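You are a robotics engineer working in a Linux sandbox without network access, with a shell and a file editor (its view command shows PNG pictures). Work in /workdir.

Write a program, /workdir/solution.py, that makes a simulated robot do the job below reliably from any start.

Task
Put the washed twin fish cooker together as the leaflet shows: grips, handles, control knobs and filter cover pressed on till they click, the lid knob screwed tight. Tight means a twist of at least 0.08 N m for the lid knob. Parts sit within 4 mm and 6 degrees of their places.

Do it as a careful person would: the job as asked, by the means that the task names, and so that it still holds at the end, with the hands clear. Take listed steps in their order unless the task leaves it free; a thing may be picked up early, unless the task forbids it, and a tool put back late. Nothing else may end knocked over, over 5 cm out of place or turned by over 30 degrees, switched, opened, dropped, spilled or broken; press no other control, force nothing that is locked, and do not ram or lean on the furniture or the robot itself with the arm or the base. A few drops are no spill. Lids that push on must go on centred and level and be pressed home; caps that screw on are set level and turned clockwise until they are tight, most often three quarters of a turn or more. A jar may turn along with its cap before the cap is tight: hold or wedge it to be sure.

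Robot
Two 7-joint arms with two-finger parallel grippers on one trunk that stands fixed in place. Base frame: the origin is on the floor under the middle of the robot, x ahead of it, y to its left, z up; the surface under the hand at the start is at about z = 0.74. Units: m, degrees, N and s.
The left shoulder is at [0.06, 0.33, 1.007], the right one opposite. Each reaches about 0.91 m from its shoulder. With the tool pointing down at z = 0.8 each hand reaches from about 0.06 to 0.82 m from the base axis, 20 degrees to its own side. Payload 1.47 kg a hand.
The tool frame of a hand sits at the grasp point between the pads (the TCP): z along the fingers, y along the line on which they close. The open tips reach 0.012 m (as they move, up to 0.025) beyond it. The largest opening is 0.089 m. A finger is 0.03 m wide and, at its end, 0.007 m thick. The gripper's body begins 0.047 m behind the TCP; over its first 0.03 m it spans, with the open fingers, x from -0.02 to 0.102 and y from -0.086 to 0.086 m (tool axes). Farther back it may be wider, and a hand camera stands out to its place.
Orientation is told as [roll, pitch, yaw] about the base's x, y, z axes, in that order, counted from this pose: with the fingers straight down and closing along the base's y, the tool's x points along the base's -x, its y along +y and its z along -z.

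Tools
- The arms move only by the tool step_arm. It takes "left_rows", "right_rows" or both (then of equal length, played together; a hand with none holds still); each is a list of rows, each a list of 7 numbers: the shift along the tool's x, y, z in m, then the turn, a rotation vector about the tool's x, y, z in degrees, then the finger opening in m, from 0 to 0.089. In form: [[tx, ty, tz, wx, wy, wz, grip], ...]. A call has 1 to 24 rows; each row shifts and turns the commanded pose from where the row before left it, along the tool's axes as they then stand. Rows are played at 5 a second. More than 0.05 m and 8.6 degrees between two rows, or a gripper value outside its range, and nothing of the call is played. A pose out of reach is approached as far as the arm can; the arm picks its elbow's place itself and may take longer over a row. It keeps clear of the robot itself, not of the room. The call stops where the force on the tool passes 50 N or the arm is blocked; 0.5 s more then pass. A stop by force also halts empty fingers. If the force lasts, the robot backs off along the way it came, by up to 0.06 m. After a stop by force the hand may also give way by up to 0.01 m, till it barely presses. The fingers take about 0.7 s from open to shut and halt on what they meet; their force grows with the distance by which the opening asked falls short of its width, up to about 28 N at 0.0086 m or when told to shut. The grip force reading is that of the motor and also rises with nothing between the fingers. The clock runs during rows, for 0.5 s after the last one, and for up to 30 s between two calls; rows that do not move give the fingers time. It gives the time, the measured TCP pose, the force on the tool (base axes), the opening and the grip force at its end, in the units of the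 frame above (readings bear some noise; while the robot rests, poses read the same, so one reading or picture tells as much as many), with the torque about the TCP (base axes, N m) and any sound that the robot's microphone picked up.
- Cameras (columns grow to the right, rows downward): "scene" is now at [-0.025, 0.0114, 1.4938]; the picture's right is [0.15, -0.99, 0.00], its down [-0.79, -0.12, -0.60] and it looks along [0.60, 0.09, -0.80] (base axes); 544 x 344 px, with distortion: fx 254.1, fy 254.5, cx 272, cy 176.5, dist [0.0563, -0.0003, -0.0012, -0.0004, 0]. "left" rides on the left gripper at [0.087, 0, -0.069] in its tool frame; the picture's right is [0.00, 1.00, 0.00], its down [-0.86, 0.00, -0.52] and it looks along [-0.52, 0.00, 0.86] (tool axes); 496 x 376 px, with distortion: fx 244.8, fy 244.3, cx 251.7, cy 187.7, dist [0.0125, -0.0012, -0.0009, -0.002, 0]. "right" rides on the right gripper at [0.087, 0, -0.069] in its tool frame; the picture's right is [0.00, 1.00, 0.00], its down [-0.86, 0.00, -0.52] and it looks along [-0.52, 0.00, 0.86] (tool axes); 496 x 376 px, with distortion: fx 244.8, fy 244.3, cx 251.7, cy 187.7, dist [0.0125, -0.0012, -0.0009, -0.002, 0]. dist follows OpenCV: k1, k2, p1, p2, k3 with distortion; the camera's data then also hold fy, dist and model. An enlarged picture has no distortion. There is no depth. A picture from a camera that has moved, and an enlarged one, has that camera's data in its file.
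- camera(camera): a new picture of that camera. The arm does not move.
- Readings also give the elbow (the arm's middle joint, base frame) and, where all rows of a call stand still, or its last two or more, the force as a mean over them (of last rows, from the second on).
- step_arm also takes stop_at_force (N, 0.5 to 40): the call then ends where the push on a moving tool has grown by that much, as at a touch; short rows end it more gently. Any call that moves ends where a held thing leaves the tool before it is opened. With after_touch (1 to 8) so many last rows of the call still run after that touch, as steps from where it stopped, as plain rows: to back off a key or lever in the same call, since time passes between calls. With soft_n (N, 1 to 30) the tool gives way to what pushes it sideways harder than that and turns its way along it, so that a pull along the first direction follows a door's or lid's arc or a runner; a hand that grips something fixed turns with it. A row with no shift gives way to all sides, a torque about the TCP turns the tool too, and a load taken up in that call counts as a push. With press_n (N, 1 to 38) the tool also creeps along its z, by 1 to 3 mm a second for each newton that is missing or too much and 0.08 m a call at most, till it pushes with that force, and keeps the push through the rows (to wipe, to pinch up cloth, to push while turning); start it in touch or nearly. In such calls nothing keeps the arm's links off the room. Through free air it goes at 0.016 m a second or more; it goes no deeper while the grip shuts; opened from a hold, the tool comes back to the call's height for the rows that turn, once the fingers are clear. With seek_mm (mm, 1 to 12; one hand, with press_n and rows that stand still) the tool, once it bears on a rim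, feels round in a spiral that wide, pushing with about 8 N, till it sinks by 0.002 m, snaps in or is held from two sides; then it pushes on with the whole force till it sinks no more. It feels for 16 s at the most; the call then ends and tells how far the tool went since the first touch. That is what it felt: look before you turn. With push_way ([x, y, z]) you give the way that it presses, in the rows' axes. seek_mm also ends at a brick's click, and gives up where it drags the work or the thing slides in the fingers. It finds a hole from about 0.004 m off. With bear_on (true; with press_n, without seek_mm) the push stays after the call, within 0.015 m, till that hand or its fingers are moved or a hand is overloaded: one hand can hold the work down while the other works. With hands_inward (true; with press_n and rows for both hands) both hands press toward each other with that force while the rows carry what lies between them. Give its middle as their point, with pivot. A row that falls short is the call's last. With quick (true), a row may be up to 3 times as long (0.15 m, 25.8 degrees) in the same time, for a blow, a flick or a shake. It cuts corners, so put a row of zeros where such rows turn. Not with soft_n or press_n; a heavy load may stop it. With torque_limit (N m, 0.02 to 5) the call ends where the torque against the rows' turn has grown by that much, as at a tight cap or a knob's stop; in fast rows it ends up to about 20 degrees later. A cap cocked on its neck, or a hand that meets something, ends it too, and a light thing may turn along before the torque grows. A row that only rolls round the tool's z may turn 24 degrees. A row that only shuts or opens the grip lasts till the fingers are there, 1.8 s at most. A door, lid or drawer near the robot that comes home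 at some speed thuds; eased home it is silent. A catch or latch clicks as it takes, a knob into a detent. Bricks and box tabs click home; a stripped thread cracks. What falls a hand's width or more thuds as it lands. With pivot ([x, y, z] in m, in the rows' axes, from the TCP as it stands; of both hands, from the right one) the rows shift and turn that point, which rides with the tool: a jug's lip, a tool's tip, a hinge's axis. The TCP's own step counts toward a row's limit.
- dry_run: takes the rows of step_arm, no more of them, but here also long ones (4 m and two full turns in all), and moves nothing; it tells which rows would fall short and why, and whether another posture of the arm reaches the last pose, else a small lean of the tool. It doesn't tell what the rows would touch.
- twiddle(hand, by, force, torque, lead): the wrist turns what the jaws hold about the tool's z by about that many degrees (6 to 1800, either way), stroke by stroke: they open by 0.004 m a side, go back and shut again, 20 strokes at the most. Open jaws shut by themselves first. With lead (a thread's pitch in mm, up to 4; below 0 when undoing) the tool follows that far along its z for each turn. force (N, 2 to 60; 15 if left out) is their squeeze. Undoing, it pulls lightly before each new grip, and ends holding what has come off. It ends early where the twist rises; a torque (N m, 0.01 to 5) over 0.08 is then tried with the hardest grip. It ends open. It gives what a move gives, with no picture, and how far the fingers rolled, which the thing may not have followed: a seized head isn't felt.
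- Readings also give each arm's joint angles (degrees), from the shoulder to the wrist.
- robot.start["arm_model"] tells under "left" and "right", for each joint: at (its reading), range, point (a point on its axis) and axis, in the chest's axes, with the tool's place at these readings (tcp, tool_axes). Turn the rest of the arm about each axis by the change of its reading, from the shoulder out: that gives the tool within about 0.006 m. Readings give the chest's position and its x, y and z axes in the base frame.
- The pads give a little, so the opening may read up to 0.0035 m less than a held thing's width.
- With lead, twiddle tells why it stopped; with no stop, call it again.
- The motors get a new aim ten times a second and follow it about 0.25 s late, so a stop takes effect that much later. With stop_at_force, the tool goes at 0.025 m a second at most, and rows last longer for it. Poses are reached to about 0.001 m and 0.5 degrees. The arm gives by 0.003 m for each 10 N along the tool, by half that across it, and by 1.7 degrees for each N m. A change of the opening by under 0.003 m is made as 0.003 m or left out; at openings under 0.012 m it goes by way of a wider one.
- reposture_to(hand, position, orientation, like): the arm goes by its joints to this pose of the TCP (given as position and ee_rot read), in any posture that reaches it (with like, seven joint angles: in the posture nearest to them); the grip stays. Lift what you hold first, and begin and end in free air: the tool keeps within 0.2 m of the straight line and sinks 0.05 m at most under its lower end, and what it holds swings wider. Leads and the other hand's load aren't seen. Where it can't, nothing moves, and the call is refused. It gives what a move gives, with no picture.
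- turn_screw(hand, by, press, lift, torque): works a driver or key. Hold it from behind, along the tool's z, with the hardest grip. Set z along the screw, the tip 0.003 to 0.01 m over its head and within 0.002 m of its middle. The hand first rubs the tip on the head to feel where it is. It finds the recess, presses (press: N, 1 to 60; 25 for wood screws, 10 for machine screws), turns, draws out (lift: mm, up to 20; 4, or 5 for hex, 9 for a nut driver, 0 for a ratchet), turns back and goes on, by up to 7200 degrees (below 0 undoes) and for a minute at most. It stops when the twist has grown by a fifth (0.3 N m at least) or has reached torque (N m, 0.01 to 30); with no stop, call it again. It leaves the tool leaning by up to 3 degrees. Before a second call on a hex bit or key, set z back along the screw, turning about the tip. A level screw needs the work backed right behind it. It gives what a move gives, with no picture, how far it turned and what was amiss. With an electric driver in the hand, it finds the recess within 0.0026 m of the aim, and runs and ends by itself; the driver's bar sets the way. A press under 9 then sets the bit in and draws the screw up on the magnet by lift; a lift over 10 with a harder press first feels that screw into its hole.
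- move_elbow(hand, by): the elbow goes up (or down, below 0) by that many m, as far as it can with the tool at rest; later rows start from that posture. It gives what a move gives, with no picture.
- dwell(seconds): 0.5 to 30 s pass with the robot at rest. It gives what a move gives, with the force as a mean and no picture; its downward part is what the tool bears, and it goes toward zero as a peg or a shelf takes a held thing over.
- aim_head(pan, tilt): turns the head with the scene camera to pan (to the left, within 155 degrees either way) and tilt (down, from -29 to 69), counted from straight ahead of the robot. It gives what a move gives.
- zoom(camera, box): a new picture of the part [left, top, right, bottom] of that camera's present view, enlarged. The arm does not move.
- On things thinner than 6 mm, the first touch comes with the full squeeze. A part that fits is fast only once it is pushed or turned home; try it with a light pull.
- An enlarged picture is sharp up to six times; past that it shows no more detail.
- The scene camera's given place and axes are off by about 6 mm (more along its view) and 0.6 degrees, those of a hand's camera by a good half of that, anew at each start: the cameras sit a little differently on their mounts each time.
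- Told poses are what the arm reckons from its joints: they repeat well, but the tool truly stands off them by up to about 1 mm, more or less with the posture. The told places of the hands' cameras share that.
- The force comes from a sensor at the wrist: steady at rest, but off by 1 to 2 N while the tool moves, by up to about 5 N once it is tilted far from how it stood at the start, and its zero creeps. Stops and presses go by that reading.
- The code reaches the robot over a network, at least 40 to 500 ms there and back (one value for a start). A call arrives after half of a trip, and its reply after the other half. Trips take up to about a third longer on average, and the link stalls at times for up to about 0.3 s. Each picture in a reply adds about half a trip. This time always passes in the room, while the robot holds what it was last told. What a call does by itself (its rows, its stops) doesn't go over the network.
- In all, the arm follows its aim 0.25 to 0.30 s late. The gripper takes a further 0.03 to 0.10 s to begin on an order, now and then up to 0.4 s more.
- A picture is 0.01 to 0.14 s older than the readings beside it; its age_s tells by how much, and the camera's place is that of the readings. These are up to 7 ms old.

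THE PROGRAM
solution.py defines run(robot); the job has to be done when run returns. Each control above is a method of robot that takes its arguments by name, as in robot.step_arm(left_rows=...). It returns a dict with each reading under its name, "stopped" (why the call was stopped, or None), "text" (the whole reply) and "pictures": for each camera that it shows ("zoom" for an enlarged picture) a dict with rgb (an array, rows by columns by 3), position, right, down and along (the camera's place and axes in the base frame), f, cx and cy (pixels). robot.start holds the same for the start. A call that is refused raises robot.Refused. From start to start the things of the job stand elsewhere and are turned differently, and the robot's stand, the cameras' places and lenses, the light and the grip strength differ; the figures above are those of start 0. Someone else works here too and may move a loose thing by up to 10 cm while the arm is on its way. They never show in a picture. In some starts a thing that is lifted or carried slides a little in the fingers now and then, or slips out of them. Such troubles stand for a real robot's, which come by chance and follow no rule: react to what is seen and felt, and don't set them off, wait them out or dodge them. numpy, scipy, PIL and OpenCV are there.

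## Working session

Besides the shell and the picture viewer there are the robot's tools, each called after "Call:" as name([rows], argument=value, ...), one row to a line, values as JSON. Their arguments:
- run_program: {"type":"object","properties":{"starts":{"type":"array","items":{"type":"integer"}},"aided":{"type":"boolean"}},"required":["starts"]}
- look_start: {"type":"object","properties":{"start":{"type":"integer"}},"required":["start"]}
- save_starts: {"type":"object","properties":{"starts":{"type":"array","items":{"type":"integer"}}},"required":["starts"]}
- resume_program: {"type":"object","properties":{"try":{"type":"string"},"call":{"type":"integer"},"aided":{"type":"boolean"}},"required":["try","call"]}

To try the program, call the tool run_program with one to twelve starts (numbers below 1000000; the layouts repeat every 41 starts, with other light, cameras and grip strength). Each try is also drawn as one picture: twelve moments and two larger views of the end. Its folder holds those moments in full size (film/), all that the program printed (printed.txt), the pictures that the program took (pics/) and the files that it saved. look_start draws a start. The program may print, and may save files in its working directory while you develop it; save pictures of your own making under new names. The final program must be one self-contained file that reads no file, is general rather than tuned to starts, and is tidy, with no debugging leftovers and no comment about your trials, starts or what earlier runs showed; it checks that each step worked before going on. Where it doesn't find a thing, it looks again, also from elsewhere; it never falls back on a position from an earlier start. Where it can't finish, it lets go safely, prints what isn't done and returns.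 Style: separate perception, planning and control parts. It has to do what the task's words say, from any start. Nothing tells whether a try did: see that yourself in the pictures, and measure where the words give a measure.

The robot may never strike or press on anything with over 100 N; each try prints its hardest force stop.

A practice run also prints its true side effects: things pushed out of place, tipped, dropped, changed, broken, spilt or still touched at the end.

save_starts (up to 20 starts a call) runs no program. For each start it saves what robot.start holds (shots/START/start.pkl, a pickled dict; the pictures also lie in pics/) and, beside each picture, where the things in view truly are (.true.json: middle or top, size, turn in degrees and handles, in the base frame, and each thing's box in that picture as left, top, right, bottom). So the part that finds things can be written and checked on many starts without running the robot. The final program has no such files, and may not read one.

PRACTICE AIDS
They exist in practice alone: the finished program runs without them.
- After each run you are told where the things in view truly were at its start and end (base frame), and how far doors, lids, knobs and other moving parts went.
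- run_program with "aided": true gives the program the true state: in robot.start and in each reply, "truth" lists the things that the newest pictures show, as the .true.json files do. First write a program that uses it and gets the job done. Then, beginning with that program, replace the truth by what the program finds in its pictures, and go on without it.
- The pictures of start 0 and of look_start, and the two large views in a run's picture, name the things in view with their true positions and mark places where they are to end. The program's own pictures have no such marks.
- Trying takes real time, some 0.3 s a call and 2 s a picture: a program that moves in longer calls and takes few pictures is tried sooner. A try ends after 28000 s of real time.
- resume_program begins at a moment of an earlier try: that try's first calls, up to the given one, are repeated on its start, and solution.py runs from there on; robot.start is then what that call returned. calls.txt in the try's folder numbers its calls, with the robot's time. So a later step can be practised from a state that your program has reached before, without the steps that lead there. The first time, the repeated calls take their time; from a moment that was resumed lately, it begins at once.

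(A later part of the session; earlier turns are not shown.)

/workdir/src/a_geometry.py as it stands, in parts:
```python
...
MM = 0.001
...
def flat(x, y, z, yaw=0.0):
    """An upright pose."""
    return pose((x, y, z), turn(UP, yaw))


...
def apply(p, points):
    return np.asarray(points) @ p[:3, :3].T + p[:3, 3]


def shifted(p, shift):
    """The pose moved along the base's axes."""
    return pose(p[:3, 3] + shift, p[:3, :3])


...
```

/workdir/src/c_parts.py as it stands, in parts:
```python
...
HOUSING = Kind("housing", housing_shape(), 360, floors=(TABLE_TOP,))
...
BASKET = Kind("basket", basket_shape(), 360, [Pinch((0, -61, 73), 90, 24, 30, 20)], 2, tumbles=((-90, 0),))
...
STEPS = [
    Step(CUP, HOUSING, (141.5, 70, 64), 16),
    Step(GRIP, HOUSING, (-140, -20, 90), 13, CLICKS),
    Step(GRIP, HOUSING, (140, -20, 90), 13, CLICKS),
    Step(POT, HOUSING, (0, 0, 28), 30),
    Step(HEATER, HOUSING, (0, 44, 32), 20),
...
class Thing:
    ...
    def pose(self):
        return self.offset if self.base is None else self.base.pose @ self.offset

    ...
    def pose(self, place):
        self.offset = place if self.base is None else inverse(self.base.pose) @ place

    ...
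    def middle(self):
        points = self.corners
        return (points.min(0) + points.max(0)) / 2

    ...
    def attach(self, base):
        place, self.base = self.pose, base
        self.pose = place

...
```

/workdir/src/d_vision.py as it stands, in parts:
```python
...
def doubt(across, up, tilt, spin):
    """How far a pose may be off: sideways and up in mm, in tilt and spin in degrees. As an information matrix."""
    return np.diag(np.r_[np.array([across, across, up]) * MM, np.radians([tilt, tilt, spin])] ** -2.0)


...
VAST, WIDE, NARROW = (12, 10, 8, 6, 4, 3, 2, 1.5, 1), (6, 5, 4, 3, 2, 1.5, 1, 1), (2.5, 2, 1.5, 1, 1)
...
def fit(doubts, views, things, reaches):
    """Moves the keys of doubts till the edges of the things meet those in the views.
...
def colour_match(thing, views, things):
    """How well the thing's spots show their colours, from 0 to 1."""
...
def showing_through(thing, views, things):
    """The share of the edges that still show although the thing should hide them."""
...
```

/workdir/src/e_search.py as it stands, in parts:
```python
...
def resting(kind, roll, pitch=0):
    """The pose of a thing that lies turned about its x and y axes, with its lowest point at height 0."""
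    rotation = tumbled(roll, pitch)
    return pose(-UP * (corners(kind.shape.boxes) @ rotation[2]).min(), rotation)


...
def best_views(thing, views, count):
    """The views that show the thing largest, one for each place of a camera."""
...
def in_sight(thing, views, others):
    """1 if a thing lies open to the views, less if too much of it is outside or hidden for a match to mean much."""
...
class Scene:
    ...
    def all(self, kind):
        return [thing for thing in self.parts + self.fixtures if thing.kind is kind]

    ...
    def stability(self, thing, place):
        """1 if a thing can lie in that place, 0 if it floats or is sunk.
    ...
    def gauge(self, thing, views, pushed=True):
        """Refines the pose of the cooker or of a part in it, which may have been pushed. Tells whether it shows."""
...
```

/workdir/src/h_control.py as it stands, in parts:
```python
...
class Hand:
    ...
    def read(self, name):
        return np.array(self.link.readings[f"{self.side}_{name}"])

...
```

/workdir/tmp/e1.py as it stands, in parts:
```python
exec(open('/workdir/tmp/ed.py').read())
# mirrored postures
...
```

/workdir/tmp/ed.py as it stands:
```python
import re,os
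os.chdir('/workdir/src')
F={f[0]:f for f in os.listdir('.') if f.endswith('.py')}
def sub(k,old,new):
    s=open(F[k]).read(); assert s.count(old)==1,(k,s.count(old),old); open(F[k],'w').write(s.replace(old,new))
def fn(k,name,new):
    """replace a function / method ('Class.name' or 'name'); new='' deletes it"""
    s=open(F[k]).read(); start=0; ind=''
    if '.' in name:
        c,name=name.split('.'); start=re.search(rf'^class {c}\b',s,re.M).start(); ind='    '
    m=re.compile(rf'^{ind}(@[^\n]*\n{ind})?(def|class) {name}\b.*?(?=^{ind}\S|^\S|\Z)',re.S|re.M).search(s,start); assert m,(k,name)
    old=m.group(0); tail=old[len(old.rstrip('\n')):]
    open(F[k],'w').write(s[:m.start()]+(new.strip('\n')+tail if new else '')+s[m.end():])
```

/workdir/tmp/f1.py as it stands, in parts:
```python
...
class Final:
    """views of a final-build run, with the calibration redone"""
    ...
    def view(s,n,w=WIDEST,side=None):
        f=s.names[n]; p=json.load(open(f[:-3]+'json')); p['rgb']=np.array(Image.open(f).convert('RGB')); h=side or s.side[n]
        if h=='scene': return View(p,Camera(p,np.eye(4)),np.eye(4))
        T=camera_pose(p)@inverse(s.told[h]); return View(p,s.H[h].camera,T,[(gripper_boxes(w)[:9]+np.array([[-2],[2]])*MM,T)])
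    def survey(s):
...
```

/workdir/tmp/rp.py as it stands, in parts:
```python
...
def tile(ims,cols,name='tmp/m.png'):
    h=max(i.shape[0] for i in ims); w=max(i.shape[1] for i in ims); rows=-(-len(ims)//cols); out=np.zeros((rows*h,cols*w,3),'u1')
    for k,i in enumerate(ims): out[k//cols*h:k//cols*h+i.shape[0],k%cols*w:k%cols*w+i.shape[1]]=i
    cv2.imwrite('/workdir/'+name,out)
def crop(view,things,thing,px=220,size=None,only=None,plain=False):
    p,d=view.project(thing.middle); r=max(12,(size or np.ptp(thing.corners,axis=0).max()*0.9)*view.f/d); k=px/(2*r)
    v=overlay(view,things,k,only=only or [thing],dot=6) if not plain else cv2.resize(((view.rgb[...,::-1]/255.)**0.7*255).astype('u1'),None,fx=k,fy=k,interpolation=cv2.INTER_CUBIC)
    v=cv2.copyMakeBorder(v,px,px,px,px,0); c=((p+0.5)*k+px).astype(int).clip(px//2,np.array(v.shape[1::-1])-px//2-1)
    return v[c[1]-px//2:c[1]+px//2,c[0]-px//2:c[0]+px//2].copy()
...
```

```bash
cd /workdir && cat src/e_search.py; cat tmp/h3.py
```

```text
class Chart:
    """Views laid onto level planes over a patch of the room and averaged, for matching outlines seen from above."""

    def __init__(self, views, low, high, cell):
        self.views, self.low, self.cell = views, np.array(low, float), cell
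        self.shape = tuple(fft.next_fast_len(int(n)) for n in (np.array(high) - low) / cell)
        self.features = [self._features(view) for view in views]
        self.spectra = {}

    def _features(self, view):
        """For each pixel the doubled heading of its edge and its colour classes, times its weight, and the weight."""
        cell = self.cell * view.f / (view.eye[2] - MAT_TOP)
        image = cv2.GaussianBlur(view.smooth, (0, 0), max(0.3 * cell - 0.5, 0.1))
        slopes = np.stack([cv2.Sobel(image, -1, *order) for order in ((1, 0), (0, 1))], -1) / 8
        energy = (slopes ** 2).sum(-1)
        level = unit(view.gradient(np.indices(view.size).T[:, :, None], slopes)[..., :2]) @ (1, 1j)
        edges = (level ** 2 * energy).mean(2) / (energy.mean(2) + max(0.7, 4 * np.median(energy)))
        weight = np.zeros(view.size[::-1], np.float32)
        weight[3:-3, 3:-3] = 1
        for boxes, place in view.blockers:
            for pixels, depths in zip(*view.project(apply(place, corners(boxes)))):
                if depths.min() > 0.01:
                    cv2.fillConvexPoly(weight, cv2.convexHull(pixels.astype(np.int32)), 0)
        rays = unit(np.dstack([np.indices(view.size).T - view.centre, np.full_like(weight, view.f)]))
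        weight = cv2.erode(weight, np.ones((7, 7))) * np.maximum(-rays @ view.pose[2, :3], 0) ** 3
        layers = np.dstack([2.5 * edges.real, 2.5 * edges.imag, colour_classes(view.rgb, view.white),
                            np.ones_like(weight)])
        return cv2.GaussianBlur((layers * weight[..., None]).astype(np.float32), (0, 0), 0.8 * cell)

    def level(self, z):
        """The mean features on the plane at that height: edges first, then the colour classes."""
        total = 0
        for view, features in zip(self.views, self.features):
            to_room = np.array([[0, self.cell, self.low[0]], [self.cell, 0, self.low[1]], [0, 0, z]])
            to_room[:, 2] -= view.eye
            warp = view.pinhole @ view.pose[:3, :3].T @ to_room
            total = total + cv2.warpPerspective(features, warp, self.shape[::-1],
                                                flags=cv2.INTER_LINEAR | cv2.WARP_INVERSE_MAP)
        mean = total[..., :-1] / (total[..., -1:] + 0.1)
        return [mean[..., 0] + 1j * mean[..., 1], *mean[..., 2:].transpose(2, 0, 1)]

    def matches(self, kind, rest, floor):
        """Matches (score, pose) for a kind of thing that lies in a given way at a given height, the best first."""
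        points, weights, layers = template(kind.shape, rest)
        heights = MAT_TOP + np.round((points[:, 2] + floor - MAT_TOP) / (8 * MM)) * 8 * MM
        radius = np.linalg.norm(points[:, :2], axis=1).max()
        span = kind.yaws or (0, kind.period if abs(rest[2, 2]) > 0.99 else 360)
        yaws = np.arange(*span, min(np.degrees(1.7 * self.cell / radius), 12))
        best, best_yaw = np.full(self.shape, -np.inf), np.zeros(self.shape)
        for yaw in yaws:
            spin = np.exp(1j * np.radians(yaw))
            cells = points[:, :2] @ (1, 1j) * spin / self.cell
            cells = np.round([cells.real, cells.imag]).astype(int) % np.array(self.shape)[:, None]
            spectrum = 0
            for z, layer in set(zip(heights, layers)):
                chosen = (heights == z) & (layers == layer)
                stamp = np.zeros(self.shape, np.complex64)
                np.add.at(stamp, tuple(cells[:, chosen]), weights[chosen] * (1 if layer else spin ** 2))
                if (z, layer) not in self.spectra:
                    self.spectra[z, layer] = fft.fft2(self.level(z)[layer])
                spectrum = spectrum + self.spectra[z, layer] * fft.fft2(stamp).conj()
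            score = fft.ifft2(spectrum).real
            best_yaw[score > best], best = yaw, np.maximum(best, score)
        peaks = np.argwhere(best == cv2.dilate(best, np.ones((7, 7))))
        peaks = peaks[np.argsort(-best[tuple(peaks.T)])[:60]]
        return [(best[tuple(peak)], flat(*(self.low + peak * self.cell), floor, best_yaw[tuple(peak)]) @ rest)
                for peak in peaks]


def resting(kind, roll, pitch=0):
    """The pose of a thing that lies turned about its x and y axes, with its lowest point at height 0."""
    rotation = tumbled(roll, pitch)
    return pose(-UP * (corners(kind.shape.boxes) @ rotation[2]).min(), rotation)


def template(shape, rest):
    """The edge points and spots that show from above, their weights and their layers in a chart."""
    points, weights = [], []
    for eye in itertools.product((-0.08, 0.08), (-0.08, 0.08), (0.6,)):
        rows, local = showing_edges(shape, apply(inverse(rest), eye))[:2]
        points.append(apply(rest, local))
        weights.append(-((rows[:, 3:6] @ rest[:2, :3].T @ (1, 1j)) ** 2))
    points, weights = np.vstack(points), np.concatenate(weights)
    bands = np.round(points[:, 2] / 0.015).astype(int)
    keep = np.bincount(bands - bands.min(), np.abs(weights))[bands - bands.min()] > 0.015 * np.abs(weights).sum()
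    points, weights = points[keep], weights[keep] / np.abs(weights[keep]).sum()
    spots = np.full(len(shape.spots), 0.5 / max(len(shape.spots), 1))
    return (np.vstack([points, apply(rest, shape.spots)]), np.r_[weights, spots],
            np.r_[np.zeros(len(points), int), 1 + shape.colours])


def best_views(thing, views, count):
    """The views that show the thing largest, one for each place of a camera."""
    def size(view):
        return view.shows(thing.corners).mean() * view.f / np.linalg.norm(thing.middle - view.eye)
    chosen = []
    for view in sorted(views, key=size, reverse=True):
        if len(chosen) < count and size(view) > 0 and all(np.linalg.norm(view.eye - v.eye) > 0.01 for v in chosen):
            chosen.append(view)
    return chosen


def in_sight(thing, views, others):
    """1 if a thing lies open to the views, less if too much of it is outside or hidden for a match to mean much."""
    def share(points, hiding=()):
        return np.any([view.shows(points, hiding) for view in views], 0).mean()

    inner = thing.middle + np.vstack([scale * (thing.corners - thing.middle) for scale in (0.3, 0.8)])
    return ramp(share(thing.corners), 0.3, 0.8) * ramp(share(inner, others) / max(share(inner), 0.01), 0, 0.6)


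def turn_to_pointer(knob, views, things):
    """Turns a knob's pose to the bar on its top, which is less red than either knob."""
    def redness(view, x, y):
        points = apply(knob.pose, np.dstack([x, y, np.full_like(x, 17.4)]) * MM)
        shown = view.shows(points.reshape(-1, 3), [thing for thing in things if thing is not knob])
        return view.sample(view.smooth[..., 0], view.project(points)[0]), shown.reshape(x.shape)

    angles, radii = np.meshgrid(np.radians(np.arange(0, 360, 2)), np.linspace(4.5, 11.5, 15))
    total = np.zeros(angles.shape[1])
    for view in views:
        red, shown = redness(view, radii * np.sin(angles), -radii * np.cos(angles))
        total += np.median((np.minimum(np.roll(red, 11, 1), np.roll(red, -11, 1)) - red).clip(0) * shown, 0)
    total = sum(np.roll(total, steps) for steps in range(-3, 4))
    knob.pose = knob.pose @ flat(0, 0, 0, np.degrees(angles[0, total.argmax()]))

    across, along = np.meshgrid(np.linspace(-3.2, 3.2, 33), radii[:, 0])
    for _ in range(3):
        slopes, weights = [0.0], [1e-9]
        for view in views:
            red, shown = redness(view, across, -along)
            lack = np.minimum(red[:, :4].max(1), red[:, -4:].max(1))[:, None] - red
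            depths = lack.max(1, keepdims=True).clip(1)
            bar, trust = ramp(lack / depths, 0.2, 0.5), shown.all(1) * ramp(depths[:, 0] / np.median(depths), 0.3, 0.7)
            if trust.sum() > 6:
                slopes.append(np.polyfit(along[:, 0], (bar * across).sum(1) / (bar.sum(1) + 1e-9), 1, w=trust)[0])
                weights.append(trust.sum() ** 3 * min(view.f * MM / np.linalg.norm(view.eye - knob.middle), 5) ** 2)
        knob.pose = knob.pose @ flat(0, 0, 0, np.degrees(np.arctan(np.average(slopes, weights=weights))))


def mark_evidence(mark, views, things):
    """Above 0 if the views show the mark, below 0 if they should and don't, 0 if none of them faces it."""
    fit({mark: doubt(0.7, 0.7, 1, 2)}, views, things, (2, 1.5, 1))
    total = 0.0
    for view in views:
        edges = Edges(mark, view, things)
        if len(edges.local) > 3:
            facing = ramp(edges.faces @ unit(apply(inverse(mark.pose), view.eye)), 0.15, 0.6)
            total += facing @ (edges.measure(MM)[3] - 0.3) / len(mark.kind.shape.rows)
    return total


class Scene:
    """What is known about the room: the parts, and the fixtures that are to be left alone."""

    SHOWS, LIKELY, SURE = 0.22, 0.3, 0.45

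    def __init__(self):
        self.parts, self.fixtures = [], []

    def all(self, kind):
        return [thing for thing in self.parts + self.fixtures if thing.kind is kind]

    @contextlib.contextmanager
    def without(self, things):
        """Leaves the things and what they bear out of account for a while."""
        everything = self.parts
        self.parts = [part for part in everything if not part.borne_by(things)]
        try:
            yield
        finally:
            self.parts = everything

    def space(self, without=None):
        return Space([(thing.boxes, thing.pose) for thing in self.parts + self.fixtures
                      if not thing.borne_by([without])])

    def firm_space(self, without=None):
        """The things that a falling one can't push aside."""
        firm = self.fixtures + [part for part in self.parts if part.stack[0].kind is HOUSING]
        return Space([(thing.boxes, thing.pose) for thing in firm if not thing.borne_by([without])])

    def sinkage(self, thing, place):
        """How far a thing would sink from that place till it bears on something, up to 10 mm."""
        room = self.space(thing).clearance([raised(place, -drop * MM) for drop in range(11)], thing.boxes, 0.01)
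        return min(np.cumprod(room[1:] > min(room[0], 0) - 0.2 * MM).sum() * MM,
                   max(thing.lowest(place) - TABLE_TOP, 0))

    def stability(self, thing, place):
        """1 if a thing can lie in that place, 0 if it floats or is sunk.

        It is less than 1 if it leans with nothing to prop it, or would have had to push something aside.
        """
        level = thing.grounded(thing.kind.at_rest(place), thing.lowest(place))
        room, room_if_level = self.space(thing).clearance([place, level], thing.boxes, 0.01)
        if room < -9 * MM:
            return 0.8 * (self.firm_space(thing).clearance(place, thing.boxes, 0.01)[0] > -9 * MM)
        propped = gap(place, level)[1] < 2 or room_if_level < room - MM
        return (self.sinkage(thing, place) < 6.5 * MM) * (1 if propped else 0.55)

    def on_table(self, points, margin=0.0):
        table = self.all(TABLE)[0]
        return (np.abs(apply(inverse(table.pose), points)[..., :2]) < table.boxes[0, 1, :2] - margin).all(-1)

    def mat_depths(self, points):
        """How far inside the rim of a mat the points lie. Off the mats that is negative."""
        depths = [(mat.boxes[0, 1, :2] - np.abs(apply(inverse(mat.pose), points)[..., :2])).min(-1)
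                  for mat in self.all(WIDE_MAT) + self.all(NARROW_MAT)]
        return np.max(depths + [np.full(points.shape[:-1], -1.0)], 0)

    def vacant(self, thing, fallen=False):
        """Whether a thing that seems to be seen is over the table, and not where another is known to be.

        No thing lies within one of its kind, and only a fall takes a bulky one into another.
        """
        def excludes(other):
            return other.kind is thing.kind or (thing.kind in BULKY and other.kind in BULKY and not fallen)

        peers = self.all(thing.kind) if thing.kind.fixed else self.parts
        bodies = [(other.hull if excludes(other) else other.boxes, other.pose)
                  for other in peers + self.all(LEAFLET) + self.all(STAND)]
        core = np.linspace((*thing.middle[:2], thing.bottom + 2 * MM), thing.middle, 4)
        return self.on_table(thing.middle) and not (bodies and Space(bodies).distance(core).min() < 0)

    def score(self, thing, support, views):
        """How well a thing matches the views. None can reach into the table."""
        possible = thing.kind.fixed or ramp(thing.bottom, TABLE_TOP - 0.012, TABLE_TOP - 0.005)
        return possible * support * (0.3 + 0.7 * colour_match(thing, views, self.parts))

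    def sight(self, kind, chart, views):
        """The best match for a kind of thing that isn't known yet, and its score."""
        best, size = (None, 0.0), np.ptp(kind.shape.boxes[..., :2])
        for angle, floor in itertools.product(kind.rests, kind.floors):
            guesses = (Thing(kind, place) for _, place in chart.matches(kind, resting(kind, angle), floor))
            for thing in itertools.islice(filter(self.vacant, guesses), 4 if size > 0.1 else 8):
                close = best_views(thing, views, 4)
                if kind.fixed:
                    support = fit({thing: doubt(15, 0.3, 0.05, 3)}, close, self.parts, (14, 12, 9, 6, 4, 3))
                else:
                    support = fit({thing: doubt(6, 6, np.degrees(0.008 / size), 8)}, close, self.parts, (8, *WIDE[:-1]))
                score = self.score(thing, support[thing], close) * (kind.fixed or in_sight(thing, close, self.parts))
                if score > best[1] and self.vacant(thing):
                    best = thing, score
        return best

    def find(self, kinds, views, low, high, cell, least):
        """Looks in the views for those things of the kinds that aren't known yet, and notes those that score enough."""
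        chart = Chart([view for view in views if view.whole], low, high, cell)
        for kind in kinds:
            for _ in range(kind.count - len(self.all(kind))):
                thing, score = self.sight(kind, chart, views)
                if score > least:
                    (self.fixtures if kind.fixed else self.parts).append(thing)
                    if kind.stand:
                        self.fixtures.append(Thing(kind.stand, thing.pose))
                        self.fixtures[-1].attach(thing)

    def trace(self, kind, chart, views):
        """Like sight, for a thing that has fallen: it may lie on any face, or lean, on whatever stands there."""
        space, best = self.space(), (None, 0.0)
        tops = space.tops(chart.low + np.indices(chart.shape).T[::3, ::3] * chart.cell, 0, TABLE_TOP + 0.2)
        levels = np.unique(np.round((tops[(tops > TABLE_TOP - MM) & (tops < TABLE_TOP + 0.2)] - TABLE_TOP) / (8 * MM)))
        groups = [[(attitude, TABLE_TOP + level * 8 * MM) for level in levels]
                  for attitude in [(angle, 0) for angle in kind.rests] + list(kind.tumbles)]
< truncated lines 267-274 >
... in sorted(matches, key=lambda match: -match[0])])
            borne = space.clearance(places, kind.shape.boxes, 0.02) < 0.011
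            sunk = (self.firm_space() if kind in BULKY else space).clearance(places, kind.shape.boxes, MM) < -7 * MM
            guesses = []
            for place in places[borne & ~sunk]:
                fresh = len(guesses) < 6 and not any(alike(place, guess.pose, 6 * MM, 20) for guess in guesses)
                if fresh and self.vacant(Thing(kind, place), True):
                    guesses.append(Thing(kind, place))
            for thing in guesses:
                close = best_views(thing, views, 4)
                score = self.measure_fallen(thing, close) * in_sight(thing, close, self.parts)
                if score > best[1]:
                    best = thing, score
        return best

    def measure_fallen(self, thing, views):
        """Refines the pose of a thing that may lean any way. Returns how well it matches the views."""
        free = doubt(5, 5, 10, 8)
        share = fit({thing: free}, views, self.parts, WIDE)[thing]
        if share > self.SHOWS / 2:
            level = thing.kind.at_rest(thing.pose)
            guesses = [(place, doubt(3, 4, 0.1, 4), WIDE, 0) for place in (level, *beside(level, 3 * MM))]
            guesses += [(place, free, WIDE, 0.1) for place in leaning(thing.pose)] + [(thing.pose, free, NARROW, 0)]
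            share = fit_best(thing, guesses, views, self.parts, functools.partial(self.stability, thing))
            share = self.orient(thing, views, share)
        borne = self.stability(thing, thing.pose) > 0
        score = borne * self.score(thing, share, views) * (1 - showing_through(thing, views, self.parts))
        if score > self.SHOWS:
            thing.pose = raised(thing.pose, -self.sinkage(thing, thing.pose))
            fit({thing: doubt(2, 0.1, 0.1, 0.1)}, views, self.parts, NARROW)
        return score

    def measure_perched(self, thing, views):
        """Like measure_fallen, for a bulky thing that may be caught at any lean, well off its pose."""
        turns = [turn((*axis, 0), lean) @ turn(UP, spin)
                 for axis in circle(1, count=8) for lean in (12, 30) for spin in (-10, 10)]
        places = [raised(about(thing.middle, rotation) @ thing.pose, -0.01) for rotation in turns]
        fit_best(thing, [(place, doubt(25, 15, 12, 12), BOUNDLESS, 0) for place in places], views, self.parts)
        return self.measure_fallen(thing, views)

    def confirm(self, thing, views):
        """Refines the place of a thing whose height and attitude are known. Returns how well it matches the views."""
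        fit({thing: doubt(3, 0.5, 1, 3)}, views, self.parts, WIDE)
        return self.score(thing, self.align(thing, views), views)

    def align(self, thing, views):
        """Slides a thing past like edges to the right ones. Returns the share of its edges that is then found."""
        sliding = doubt(3, 0.1, 0.1, 2)
        guesses = [(place, sliding, NARROW, 0.02) for place in beside(thing.pose)] + [(thing.pose, sliding, NARROW, 0)]
        return self.orient(thing, views, fit_best(thing, guesses, views, self.parts))

    def tell_twins(self, thing, views):
        """Of the poses in which a fallen thing has the same outline, takes the one that fits where its mark shows."""
        places, others = thing.kind.look_alikes(thing.pose), [part for part in self.parts if part is not thing]
        if len(places) > 1:
            scores = [mark_evidence(Thing(thing.kind.mark, place), views, others) + 0.02 * place[2, 2]
                      for place in places]
            if max(scores) > scores[0] + 0.08:
                thing.pose = places[np.argmax(scores)]
                self.measure_fallen(thing, views)

    def let_fall(self, thing):
        """Supposes a thing that is no longer held to lie on what is below it, or on what it spans if it is bulky."""
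        span = (thing.kind in BULKY) * np.ptp(thing.boxes[..., :2]) / 2
        top = self.space(thing).tops(thing.middle[None], span, thing.bottom)[0]
        thing.pose = thing.kind.at_rest(thing.pose)
        thing.pose = raised(thing.pose, min(max(top, TABLE_TOP) - thing.bottom, 0))

    def lies(self, thing):
        """The ways in which a thing may lie where it is, on a mat, off it or on its rim: (pose, doubt, handicap)."""
        level, middle = thing.kind.at_rest(thing.pose), thing.middle
        points = apply(level, corners(thing.boxes).reshape(-1, 3))
        depths = self.mat_depths(points[points[:, 2] < points[:, 2].min() + 4 * MM])
        result = [(thing.grounded(level, MAT_TOP), doubt(4, 0.2, 0.1, 6), 0.3 * (depths.max() < -5 * MM)),
                  (thing.grounded(level, TABLE_TOP), doubt(4, 0.2, 0.1, 6), 0.3 * (depths.max() > 5 * MM))]
        if depths.max() > -5 * MM and self.mat_depths(middle) < 5 * MM:
            inward = self.mat_depths(middle + MM * np.eye(3)) - self.mat_depths(middle)
            lean = min(np.degrees(np.arctan2(MAT_TOP - TABLE_TOP, -depths.min())), 30)
            result += [(thing.grounded(place, TABLE_TOP), doubt(4, 0.7, 0.4 * lean, 6), 0.06)
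                       for place in (thing.pose, about(middle, turn(np.cross(inward, UP), lean)) @ level)]
        return result

    def measure(self, thing, views, reaches=WIDE):
        """Refines the pose of a loose thing. Returns how well it matches the views."""
        if thing.bottom > MAT_TOP + 0.015:
            return self.confirm(thing, views)
        free = doubt(4, 3, np.degrees(0.005 / np.ptp(thing.boxes[..., :2])), 6)
        fit({thing: free}, views, self.parts, reaches)
        guesses = [(place, its_doubt, reaches, handicap) for place, its_doubt, handicap in self.lies(thing)]
        guesses.append((thing.pose, free, NARROW, 0.35))
        fit_best(thing, guesses, views, self.parts, lambda place: max(self.stability(thing, place), 0.5))
        return self.score(thing, self.align(thing, views), views)

    def orient(self, thing, views, share):
        """Turns a knob that shows its pointer the right way round. Returns the share of its edges then found."""
        if thing.kind.pointer and thing.pose[2, 2] > 0.5:
            turn_to_pointer(thing, views, self.parts)
            return fit({thing: doubt(1, 0.2, 0.1, 0.1)}, views, self.parts, NARROW)[thing]
        return share

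    def calibrate(self, views):
        """Fits the cameras of the views, which are known to see their fingers right, along with the parts."""
        for reaches in (WIDE, NARROW):
            doubts = {view.camera: doubt_at_pads(view.camera.pose, np.eye(4), WIDEST, (0.4, 0.4, 0.4), (0.4, 0.4, 0.4))
                      for view in views}
            for part in self.parts:
                self.measure(part, best_views(part, views, 4), reaches)
                if alike(part.pose, part.kind.at_rest(part.pose), MM, 0.5):
                    doubts[part] = doubt(4, 0.3, 0.1, 3)
            fit(doubts, views, self.parts, reaches)

    def find_table(self, views):
        """Lays the table along the far and the right border of the wood, if enough of that shows. Walls stand there."""
        chart, size = Chart(views, (0, -1), (1.4, 1.4), 6 * MM), np.ptp(TABLE.shape.boxes[0], axis=0)
        wood = chart.level(TABLE_TOP)[1 + WOOD] > 0.35
        xs, ys = (chart.low[i] + chart.cell * np.flatnonzero(wood.sum(1 - i) > 12) for i in (0, 1))
        if len(xs) * chart.cell < 0.85 * size[0] or len(ys) * chart.cell < 0.7 * size[1]:
            return False
        table = Thing(TABLE, flat(xs.max() - size[0] / 2, ys.min() + size[1] / 2, TABLE_TOP - size[2]))
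        self.fixtures += [table, Thing(WALL, table.pose), Thing(UNSEEN, table.pose)]
        for fixture in self.fixtures[-2:]:
            fixture.attach(table)
        fit({table: doubt(10, 0.3, 0.05, 1)}, views, [], (14, 12, 9, 6, 4, 3))
        return True

    def survey_table(self, views):
        """Measures the table, and with it the walls, from near by."""
        table = self.all(TABLE)[0]
        places = [table.pose, *beside(table.pose, 0.01), *beside(table.pose, 0.025, 8)]
        guesses = [(place, doubt(25, 0.3, 0.05, 2), (20, 14, 10, 7, 5, 4, 3), 0) for place in places]
        fit_best(table, guesses, views, self.parts)

    def refind(self, thing, views, radius, fallen=False):
        """Measures a thing, and looks around it in case that it has been moved. Returns how well it matches."""
        measure, search = (self.measure_fallen, self.trace) if fallen else (self.measure, self.sight)
        supposed, score = thing.pose, measure(thing, best_views(thing, views, 4) if fallen else views)
        riders = [part for part in self.parts if part.borne_by([thing])]
        span, table = radius + np.ptp(thing.boxes[..., :2]), self.all(TABLE)[0].corners[:, :2]
        low, high = np.clip(thing.middle[:2] + [[-span], [span]], table.min(0) - 0.1, table.max(0) + 0.1)
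        cell = 3 * MM if span > 0.2 else 2 * MM
        chart = Chart([view for view in views if view.whole], low, np.maximum(high, low + 0.1), cell)
        with self.without([thing]):
            rival, rival_score = search(merged(thing, riders) if len(riders) > 1 else thing.kind, chart, views)
        if rival_score >= self.LIKELY:
            before = thing.pose
            twin = max(thing.kind.look_alikes(rival.pose), key=lambda place: place[:3, 2] @ before[:3, 2])
            unlike = max(ramp(gap(twin, before)[0], 0.01, 0.03),
                         fallen * ramp(abs(tilt_of(twin) - tilt_of(before)), 15, 45))
            if rival_score >= score + 0.1 * unlike:
                thing.pose = thing.kind.turned_like(twin, before)
                rival_score = rival_score if fallen else measure(thing, views)
                thing.pose, score = (thing.pose, rival_score) if rival_score >= score else (before, score)
        for place in (supposed, thing.pose) if fallen and thing.kind in BULKY else ():
            if score < self.SURE:
                before, thing.pose = thing.pose, place
                rival_score = self.measure_perched(thing, best_views(thing, views, 4))
                thing.pose, score = (thing.pose, rival_score) if rival_score >= self.SURE else (before, score)
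        if fallen:
            self.tell_twins(thing, best_views(thing, views, 4))
        return score

    def gauge(self, thing, views, pushed=True):
        """Refines the pose of the cooker or of a part in it, which may have been pushed. Tells whether it shows."""
        before, height = thing.pose, (thing.base.pose @ thing.seat)[2, 3] if thing.base else TABLE_TOP
        place, play = flat(*before[:2, 3], height, yaw_of(before)), (0.1, 0.03)
        guesses = [(place, doubt(1, *play, 0.4), NARROW, 0)]
        if pushed:
            guesses += [(guess, doubt(4, *play, 2), WIDE, 0.08 if guess is place else 0.15)
                        for guess in (place, *beside(place))]
        shows = bool(views) and fit_best(thing, guesses, views, self.parts) > self.SHOWS
        if not shows:
            thing.pose = before
        elif thing.kind.pointer:
            turn_to_pointer(thing, views, self.parts)
        return shows

    def scan(self, thing, views):
        """Tries a gauged part all along its y, for one of which too little shows to draw a fit to it from afar.

        If it has a handle, the colours at the seam of that tell like edges apart.
        """
        def credit(_):
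            return np.prod([colour_match(Thing(SEAM, part.pose), views, []) + 0.3
                            for part in self.all(HANDLE) if part.base is thing])

        guesses = [(thing.pose @ pose((0, y * MM, 0)), doubt(1.5, 0.1, 0.03, 0.4), NARROW, 0.05 * bool(y))
                   for y in range(-14, 15, 2)]
        fit_best(thing, guesses, views, self.parts, credit)

    def sits(self, thing, views, drop):
        """Whether a gauged part shows in its seat, and isn't caught on the way that it had to drop."""
        guesses = [(thing.pose, doubt(1, 0.1, 0.1, 0.4), NARROW, 0)]
        if drop:
            caught = [raised(thing.pose, drop), *leaning(raised(thing.pose, drop / 2), np.degrees(drop / 0.05))]
            guesses += [(place, doubt(3, 1, 3, 4), WIDE, 0.25) for place in caught]
        shows = fit_best(thing, guesses, views, self.parts) > self.SHOWS
        return shows and alike(thing.offset, thing.seat, 8 * MM, 8) and (thing.offset - thing.seat)[2, 3] < 3 * MM

    def gauge_load(self, hand, views):
        """Checks whether what a hand holds has slid or tipped between the pads. Returns its share found."""
        load, gripped = hand.load, hand.pose @ hand.gripped
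        pads = apply(hand.pose, (0, 0, tip_reach(hand.width) - 0.008))

        def credit(place):
            slide = apply(place @ inverse(gripped), pads) - pads
            return (np.linalg.norm(slide[:2]) < 2.5 * MM) * np.interp(slide[2] / MM, (1, 1.5, 4, 4.5), (1, 0.8, 0.8, 0))

        firm = doubt_at_pads(load.pose, hand.pose, hand.width, (0.1, 0.1, 0.1), (0.1, 0.1, 0.1))
        loose = doubt_at_pads(load.pose, hand.pose, hand.width, (1, 0.5, 2), (1, 4, 1))
        hinge = hand.pose[:3, 0 if load.kind is POT else 1]
        places = [raised(gripped, slide * MM) for slide in (3, 0, -4, -8)]
        places += [about(pads, turn(hinge, angle)) @ gripped for angle in (-5, 5)]
        guesses = [(gripped, firm, NARROW, 0), (load.pose, firm, NARROW, 0.1)]
        guesses += [(place, loose, WIDE, 0.2) for place in places]
        share = fit_best(load, guesses, views, self.parts, credit)
        if load.kind.pointer and load.pose[2, 2] > 0.5:
            turn_to_pointer(load, views[-1:], self.parts)
        return share
from f1 import *
F=Final('046_start39'); F.survey(); S=F.S; P=F.crew.planner; H=S.all(HOUSING)[0]
for k,st in enumerate(STEPS[:9]):
    base=[t for t in S.all(st.base) if t.base or t is H][st.which]; th=[t for t in S.all(st.part) if not t.base][0]
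    th.attach(base); th.offset=th.seat=pose(np.array(st.seat)*MM)
S.gauge(H,[F.view(758),F.view(760)])
b=[t for t in S.all(BASKET) if not t.base][0]; b.pose=flat(.31,.13,.74,100)
t=time.time(); V=[F.view(n) for n in (704,705,708,709,713,714)]
s=S.refind(b,V,0.16,True); print(s,ps(b.pose),mmv(b.middle),np.round(b.pose[2,:3],2),time.time()-t)
V=[F.view(n) for n in (746,747,750,751,754,755)]
s=S.refind(b,V,0.03,True); print(s,ps(b.pose),mmv(b.middle),np.round(b.pose[2,:3],2),time.time()-t)
tile([crop(v,S.parts,b,px=400,size=0.16) for v in V[1::2]]+[crop(v,S.parts,b,px=400,size=0.16,plain=True) for v in V[1::2]],3)
st=STEPS[9]; seat=H.pose@pose(np.array(st.seat)*MM)
for _ in range(3):
    t=time.time(); p=P.transfer(b,st,seat,True)
    if isinstance(p,Nudge): print('nudge',ps(p.start),ps(p.end)); break
    print(p.hand.side,p.final,p.taken_by,ps(p.grasp.hold),'pick tilt',180-tilt_of(b.pose@p.grasp.hold),'put tilt',180-tilt_of(p.place@p.grasp.hold),ps(p.place),time.time()-t); b.pose=p.place
    if p.final: break
```

```bash
cd /workdir && sed -n 225,350p src/i_job.py; grep -n "BASKET" -n src/c_parts.py; sed -n '/^def basket/,/^def [a-z]*(/p' src/c_parts.py
```

```text
            wanted = part in thing.stack[1:] or part.kind in FLOATING
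            if wanted and part.kind is not HANDLE and not (covered and part.kind is GUARD):
                if self.scene.gauge(part, views) and covered and part.kind is BASKET:
                    self.scene.scan(part, views)
        if covered:
            slide = np.mean([(basket.offset - before)[:2, 3] for basket, before in baskets.items()], 0)
            self.jolted |= np.linalg.norm(slide) > self.JOLT
        return views

    def peer_at(self, guard):
        """Measures the guard under the baskets, from over the gaps before and behind them."""
        hand, views = self.crew.left, []
        for y in (-0.06, 0.06):
            if self.put_eye(hand, apply(guard.base.pose, (0, y, 0.36))):
                views.append(hand.look(guard.corners))
        if self.scene.gauge(guard, views):
            self.scene.scan(guard, views)


class Fitter:
    """Takes the parts to their seats and fastens them."""

    SAG, KNOB_PERCH, THREAD_TURNS, THREAD_PITCH = 2, 1.6 * MM, 2.75, 1.0
    STRADDLE, SQUEEZED = 40 * MM, 47 * MM
    PROBES = np.vstack([np.zeros((2, 2)), circle(1.4, count=6)[[0, 3, 1, 4, 2, 5]]]) * MM

    def __init__(self, crew, lookout):
        self.crew, self.lookout, self.scene, self.planner = crew, lookout, crew.scene, crew.planner
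        self.mounted, self.clicked_on, self.fallback = [], [], None
        self.doubted, self.unseated = set(), set()

    def mount(self, step):
        """Does one step of the leaflet, with whichever of the like parts is nearest and gives least trouble."""
        base = [thing for thing in self.scene.all(HOUSING) + self.mounted if thing.kind is step.base][step.which]
        troubles = {thing: 0 for thing in self.scene.all(step.part) if thing not in self.mounted}
        if not troubles:
            raise Setback(f"the {step.part.name} can't be found")
        if step.part in (POT, HEATER):
            self.touch_up(self.draw_near)
        if step.part in LIDS:
            self.touch_up(self.right_guard)
        moves, shoulder = 0, self.crew.left.arm.shoulder
        while not any(thing in self.mounted for thing in troubles):
            thing = min(troubles, key=lambda thing: np.linalg.norm(thing.middle - shoulder) + troubles[thing] // 2)
            if moves > 9:
                raise Setback(f"the {thing.kind.name} doesn't get to its seat")
            try:
                moves += self.advance(thing, step, base, moves < 2)
            except Setback as trouble:
                troubles[thing] += 1
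                self.recover()
                if sum(troubles.values()) > 7:
                    raise
                print(f"Trying the {thing.kind.name} again: {trouble}.")
                self.look_again(thing, base)
        self.touch_up(self.true_up)

    def touch_up(self, correction):
        """Makes a correction that the job can go on without."""
        try:
            correction()
        except Setback as trouble:
            print(f"A correction was left out: {trouble}.")
            self.recover()

    def lift_lid(self):
        """Takes the finished lid off the pot, as one part from now on, and lays it on the table."""
        hand, lid = self.crew.left, next(part for part in self.mounted if part.kind in LIDS)
        pot, seat = lid.base, lid.due
        self.scene.parts = [part for part in self.scene.parts if part.base is not lid]
        self.mounted, self.clicked_on = ([part for part in parts if not part.borne_by([lid])]
                                         for parts in (self.mounted, self.clicked_on))
        lid.kind, lid.seat = FINISHED_LID, None
        lid.attach(None)
        for _ in range(4):
            try:
                picks = self.planner.picks(hand, lid, grasps_of(lid.kind))
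                seatings = self.planner.seatings(lid, LID_BACK_ON, seat)
                plan = self.planner.standing(hand, lid, picks, LID_BACK_ON, seatings)
                if plan and self.take(plan, lid):
                    self.put_down(plan, lid)
            except Setback:
                self.recover()
                self.look_again(lid, pot)
            if gap(lid.pose, seat)[0] > 0.2:
                break
        self.lookout.oversee(hand, pot)

    def advance(self, thing, step, base, choosy):
        """Makes one transfer, unless the thing isn't where the plan has it. Returns how much of a move that was."""
        seat = base.pose @ pose(np.array(step.seat) * MM)
        leeway = 0 if thing in self.unseated else 12 * MM
        place = raised(thing.kind.turned_like(thing.pose, seat), -np.clip(thing.pose[2, 3] - seat[2, 3], 0, leeway))
        if step.joint == RESTS and alike(place, seat, 4 * MM, 5):
            thing.attach(base)
            self.accept(thing, step)
            return 1
        plan = self.planner.transfer(thing, step, seat, choosy)
        if thing in self.lookout.lost and (isinstance(plan, Nudge) or thing.kind in BULKY):
            raise Setback(f"the {thing.kind.name} can't be found")
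        if isinstance(plan, Nudge):
            self.nudge(plan, thing)
            self.lookout.hunt(thing)
            return 1
        thing.seat = inverse(base.pose) @ raised(plan.place, -step.drop * MM)
        if not self.take(plan, thing):
            return 0.3
        if plan.taken_by:
            plan = self.pass_on(plan, thing, step, seat)
        if plan.final:
            self.install(plan, thing, step, base)
        else:
            self.put_down(plan, thing)
        return 1

    def nudge(self, plan, thing):
        """Pushes a thing, no harder than it takes to slide it."""
        hand = plan.hand
        self.crew.make_way_for(hand)
        hand.grip(0)
        self.crew.go(hand, raised(plan.start, Planner.HOVER))
        if not hand.move(plan.start, GENTLE, stop_at_force=3):
            hand.move(plan.end, GENTLE, stop_at_force=plan.force)
            way = (hand.pose - plan.start)[:3, 3] * (1, 1, 0)
            thing.pose = shifted(thing.pose, 0.8 * way)
            hand.move(shifted(hand.pose, -4 * MM * unit(way)))
327:BASKET = Kind("basket", basket_shape(), 360, [Pinch((0, -61, 73), 90, 24, 30, 20)], 2, tumbles=((-90, 0),))
344:PARTS = [HOUSING, POT, HEATER, LID, GUARD, BASKET, HANDLE, COVER, GRIP, CUP, CHARCOAL_FILTER, GREASE_FILTER,
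348:BULKY, FLOATING = (POT, HEATER, GUARD, BASKET, *LIDS), (POT, GUARD, BASKET, *LIDS)
380:    Step(BASKET, HOUSING, (-53, -10, 49), 5),
381:    Step(BASKET, HOUSING, (53, -10, 49), 5),
382:    Step(HANDLE, BASKET, (0, -133, 83), 11, CLICKS, 0),
383:    Step(HANDLE, BASKET, (0, -133, 83), 11, CLICKS, 1),
def basket_shape():
    s = Shape(3)
    rim, inner = centred(90.3, 130.1, 4), centred(86.3, 126.1, 1)
    s.prism(rim, 56, 59, 0.5)
    s.prism(inner[::-1], 56, 59, 0.5)
    s.walls(rim, inner, 0, 59)
    s.solid(-44, 44, -64, 64, 0, 2)
    s.block(-11.4, 11.4, -101.6, -63.6, 80, 83.4, 0.3)
    s.block(-11.4, 11.4, -66.6, -63.6, 59, 80, 0.3, foot=False)
    s.block(-3.9, 3.9, -94.7, -80.7, 83.4, 93.8, 1, foot=False, crease=True)
    return s


def lid_shape():
    s = Shape(3)
    half = [(35.7, -102.7), (35.7, -69.7), (70.3, -69.7), (70.3, -102.7), (122.7, -102.7), (122.7, 102.7),
            (33.5, 102.7), (33.5, 65.7)]
    s.prism(np.vstack([half, np.array(half)[::-1] * (-1, 1)]), 6.7, 10.5, 0.5)
    s.solid(-122.7, 122.7, -69.7, 65.7, 6.7, 10.5)
    s.solid(-35.7, 35.7, -102.7, -69.7, 6.7, 10.5)
    s.solid(-100, 100, -60, 60, 0, 6.7)
    for side in (-1, 1):
        s.solid(*sorted((side * 70.3, side * 122.7)), -102.7, -69.7, 6.7, 10.5)
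        s.solid(*sorted((side * 33.5, side * 122.7)), 65.7, 102.7, 6.7, 10.5)
        frame = [(33, 25), (12.3, 25), (12.3, 22), (30, 22), (30, -22), (12.3, -22), (12.3, -25), (33, -25)]
        s.prism(np.array(frame) * side + (0, 22), 10.5, 28.9, 0.3, shade=1)
        s.solid(*sorted((side * 30, side * 33)), -3, 47, 10.5, 28.9)
        for y in (-3, 44):
            s.solid(*sorted((side * 12.3, side * 33)), y, y + 3, 10.5, 28.9)
    for slot in range(6):
        s.paint(centred(3.9, 31.8, 0, (slot - 2.5) * 8.4, 22), 10.5, 1)
    s.post(0, -41.8, 5.8, 10.5, 21.7, 0.8, foot=False, crease=True)
    s.tint(GREY, (-90, -55, 55, 90), (-50, 0, 50), 10)
    return s


def cup_shape():
    s = Shape(2)
    outer, inner = centred(32.7, 42.5, 4), centred(27, 36.7, 1.5)
    s.prism(outer, 0, 40, 1.2)
    s.prism(inner[::-1], 0, 40, 1, foot=False)
    s.solid(-16, 16, -21, 21, 0, 39)
    s.tint(ORANGE, (-10, 0, 10), (-15, 0, 15), 32)
    return s


def grip_shape():
    s = Shape(2)
    s.block(-11.5, 11.5, -41.7, 41.7, 0, 14, 0.3, shade=1)
    s.block(-11.5, 11.5, -41.7, 41.7, 14, 23.4, 3, shade=1, foot=False)
    s.tint(DARK, (-5, 5), (-34, -17, 0, 17, 34), 18)
    return s


def handle_shape():
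    s = Shape(2)
    s.block(-11.7, 11.7, 30.6, 60.2, 0, 17.7, 1.2, shade=1)
    s.block(-10.8, 10.8, -59, 30.6, 1.2, 16.4, 3)
    s.tint(DARK, (-5, 5), (38, 45, 52), 14)
    s.tint(RED, (-4, 4), (-50, -33, -15, 2, 20), 13)
    return s


def seam_shape():
    """The colours on both sides of the seam between a handle's collar and its bar."""
    s = Shape(2)
    s.tint(DARK, (-4, 0, 4), (33, 35), 17.7)
    s.tint(RED, (-4, 0, 4), (24, 26), 16.4)
    return s


def filter_shape(colour):
    s = Shape(2)
    s.block(-28.4, 28.4, -20.3, 20.3, 0, 8.8, 0.8, shade=1 if colour == DARK else 0)
    s.tint(colour, (-22, -8, 8, 22), (-14, 0, 14), 8)
    return s


def cover_shape():
    s = Shape(2)
    s.block(-36.8, 36.8, -28.8, 28.8, 0, 12, 1, shade=1)
    for slot in range(7):
        s.paint(centred(4.3, 38.3, 0, (slot - 3) * 8.7), 12, -1)
    s.tint(DARK, (-28, -10, 10, 28), (-24, 24), 11)
    return s


def lid_knob_shape():
    s = Shape(1.5)
    s.post(0, 0, 33.4, 15.2, 28.2, 2, shade=1)
    s.post(0, 0, 17.5, 0, 15.2, 0.5, shade=1)
    s.prism(circle(2.8, count=12)[::-1], 0, 5, shade=-1, crease=True)
    s.tint(DARK, (-9, 0, 9), (-9, 0, 9), 21.5)
    return s


def finished_lid_shape():
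    s = lid_shape()
    s.include(cover_shape(), pose(np.array(COVER_SEAT) * MM))
    s.include(lid_knob_shape(), pose(np.array(LID_KNOB_SEAT) * MM))
    return s


def fingers_shape():
    """The wide open fingers in the tool's frame."""
    s = Shape(1.5)
    for side in (-1, 1):
        s.block(-14.7, 14.7, *sorted((side * 44.5, side * 52.2)), -23, 11.4, shade=1, foot=False)
        s.solid(-16, 16, *sorted((side * 47, side * 58)), -30, -4)
    return s


def slab_shape(width, depth, thickness, colour):
    s = Shape(8)
    s.prism(centred(width, depth), 0, thickness, foot=False)
    s.solid(-width / 2, width / 2, -depth / 2, depth / 2, 0, thickness)
    xs, ys = np.linspace(12 - width / 2, width / 2 - 12, 12), np.linspace(12 - depth / 2, depth / 2 - 12, 12)
    s.tint(colour, xs, ys[[0, -1]], thickness)
    s.tint(colour, xs[[0, -1]], ys, thickness)
    return s


def block_shape(*boxes):
    s = Shape(8)
    for box in boxes:
        s.solid(*box)
    return s


@dataclass(frozen=True)
class Pinch:
    """Two opposite faces for the pads, in mm. At yaw 0 they face along the thing's y, at roll 90 along its z.

    A slanted pinch holds a heavy thing by its flange, with the outer fingertip as a prop under it.
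    """
    centre: tuple
    yaw: float
    width: float
    length: float
    height: float
    slant: float = 0.0
    roll: float = 0.0

    def offset(self, other):
        """How far it lies from another pinch, or from that one's mirror image if they are slanted."""
        return np.abs(self.centre) - np.abs(other.centre) if self.slant else np.subtract(self.centre, other.centre)


def round_pinches(z, diameter, height):
    return [Pinch((0, 0, z), yaw, diameter, 4, height) for yaw in range(0, 180, 30)]


def box_pinches(z, width, depth, height):
    """Across the middle of a box both ways, and near the ends of its long sides."""
    ends = [(side * (width / 2 - 12), 0, 0, depth) for side in (-1, 1) if width > 50]
    ends += [(0, side * (depth / 2 - 12), 90, width) for side in (-1, 1) if depth > 50]
    return ([Pinch((0, 0, z), 0, depth, min(width, 30), height), Pinch((0, 0, z), 90, width, min(depth, 30), height)]
            + [Pinch((x, y, z), yaw, across, 24, height) for x, y, yaw, across in ends])


def tumbled(roll, pitch):
```

```bash
cd /workdir/tmp && export OMP_NUM_THREADS=1 OPENBLAS_NUM_THREADS=1 && cat > h4.py <<'EOF'
from f1 import *
F=Final('046_start39'); F.survey(); S=F.S; P=F.crew.planner; H=S.all(HOUSING)[0]
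for k,st in enumerate(STEPS[:9]):
    base=[t for t in S.all(st.base) if t.base or t is H][st.which]; th=[t for t in S.all(st.part) if not t.base][0]
    th.attach(base); th.offset=th.seat=pose(np.array(st.seat)*MM)
S.gauge(H,[F.view(758),F.view(760)])
b=[t for t in S.all(BASKET) if not t.base][0]
V=[F.view(n) for n in (704,705,708,709,713,714)]
out=[]
for yaw in (27,117,207,297):
    b.pose=flat(.263,.03,.74,yaw)@resting(BASKET,-90,0)
    b.pose=shifted(b.pose,np.r_[np.array([.263,.03])-b.middle[:2],0])
    t=time.time()
    close=best_views(b,V,4)
    out.append(crop(V[1],S.parts,b,px=300,size=0.16))
    sh=fit({b: doubt(5,5,10,8)}, close, S.parts, WIDE)[b]
    print(yaw,'share',sh,'stab',S.stability(b,b.pose),'through',showing_through(b,close,S.parts),'col',colour_match(b,close,S.parts),'sight',in_sight(b,close,S.parts),mmv(b.middle),time.time()-t)
    out.append(crop(V[3],S.parts,b,px=300,size=0.16))
tile(out,4)
EOF
time python h4.py
```

```text
27 share 0.2238758114920673 stab 0.55 through 0.0 col 1.0 sight 0.2734375 (260.7 28.9 823.3) 0.06519031524658203
117 share 0.11877278379765094 stab 0.55 through 0.0 col 1.0 sight 0.14322916666666669 (264.6 30.3 824.7) 0.04627561569213867
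207 share 0.24432799782355896 stab 1 through 0.0 col 1.0 sight 0.14322916666666669 (263.0 32.4 827.1) 0.05150556564331055
297 share 0.23105720417349915 stab 1 through 0.0 col 1.0 sight 0.2604166666666667 (262.6 28.9 817.5) 0.06016659736633301
real	0m1.858s
user	0m1.792s
sys	0m0.055s
```

```bash
cd /workdir && python - <<'EOF'
exec(open('/workdir/tmp/ed.py').read())
sub('i','''        moves, shoulder = 0, self.crew.left.arm.shoulder
        while not any(thing in self.mounted for thing in troubles):
            thing = min(troubles, key=lambda thing: np.linalg.norm(thing.middle - shoulder) + troubles[thing] // 2)
''','''
        def effort(thing):
            to_seat = np.linalg.norm(thing.pose[:3, 3] - apply(base.pose, np.array(step.seat) * MM))
            return min(np.linalg.norm(thing.middle - self.crew.left.arm.shoulder), 5 * to_seat) + troubles[thing] // 2

        moves = 0
        while not any(thing in self.mounted for thing in troubles):
            thing = min(troubles, key=effort)
''')
EOF
sed -n '/def mount/,/def touch_up/p' src/i_job.py
```

```text
    def mount(self, step):
        """Does one step of the leaflet, with whichever of the like parts is nearest and gives least trouble."""
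        base = [thing for thing in self.scene.all(HOUSING) + self.mounted if thing.kind is step.base][step.which]
        troubles = {thing: 0 for thing in self.scene.all(step.part) if thing not in self.mounted}
        if not troubles:
            raise Setback(f"the {step.part.name} can't be found")
        if step.part in (POT, HEATER):
            self.touch_up(self.draw_near)
        if step.part in LIDS:
            self.touch_up(self.right_guard)

        def effort(thing):
            to_seat = np.linalg.norm(thing.pose[:3, 3] - apply(base.pose, np.array(step.seat) * MM))
            return min(np.linalg.norm(thing.middle - self.crew.left.arm.shoulder), 5 * to_seat) + troubles[thing] // 2

        moves = 0
        while not any(thing in self.mounted for thing in troubles):
            thing = min(troubles, key=effort)
            if moves > 9:
                raise Setback(f"the {thing.kind.name} doesn't get to its seat")
            try:
                moves += self.advance(thing, step, base, moves < 2)
            except Setback as trouble:
                troubles[thing] += 1
                self.recover()
                if sum(troubles.values()) > 7:
                    raise
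                print(f"Trying the {thing.kind.name} again: {trouble}.")
                self.look_again(thing, base)
        self.touch_up(self.true_up)

    def touch_up(self, correction):
```

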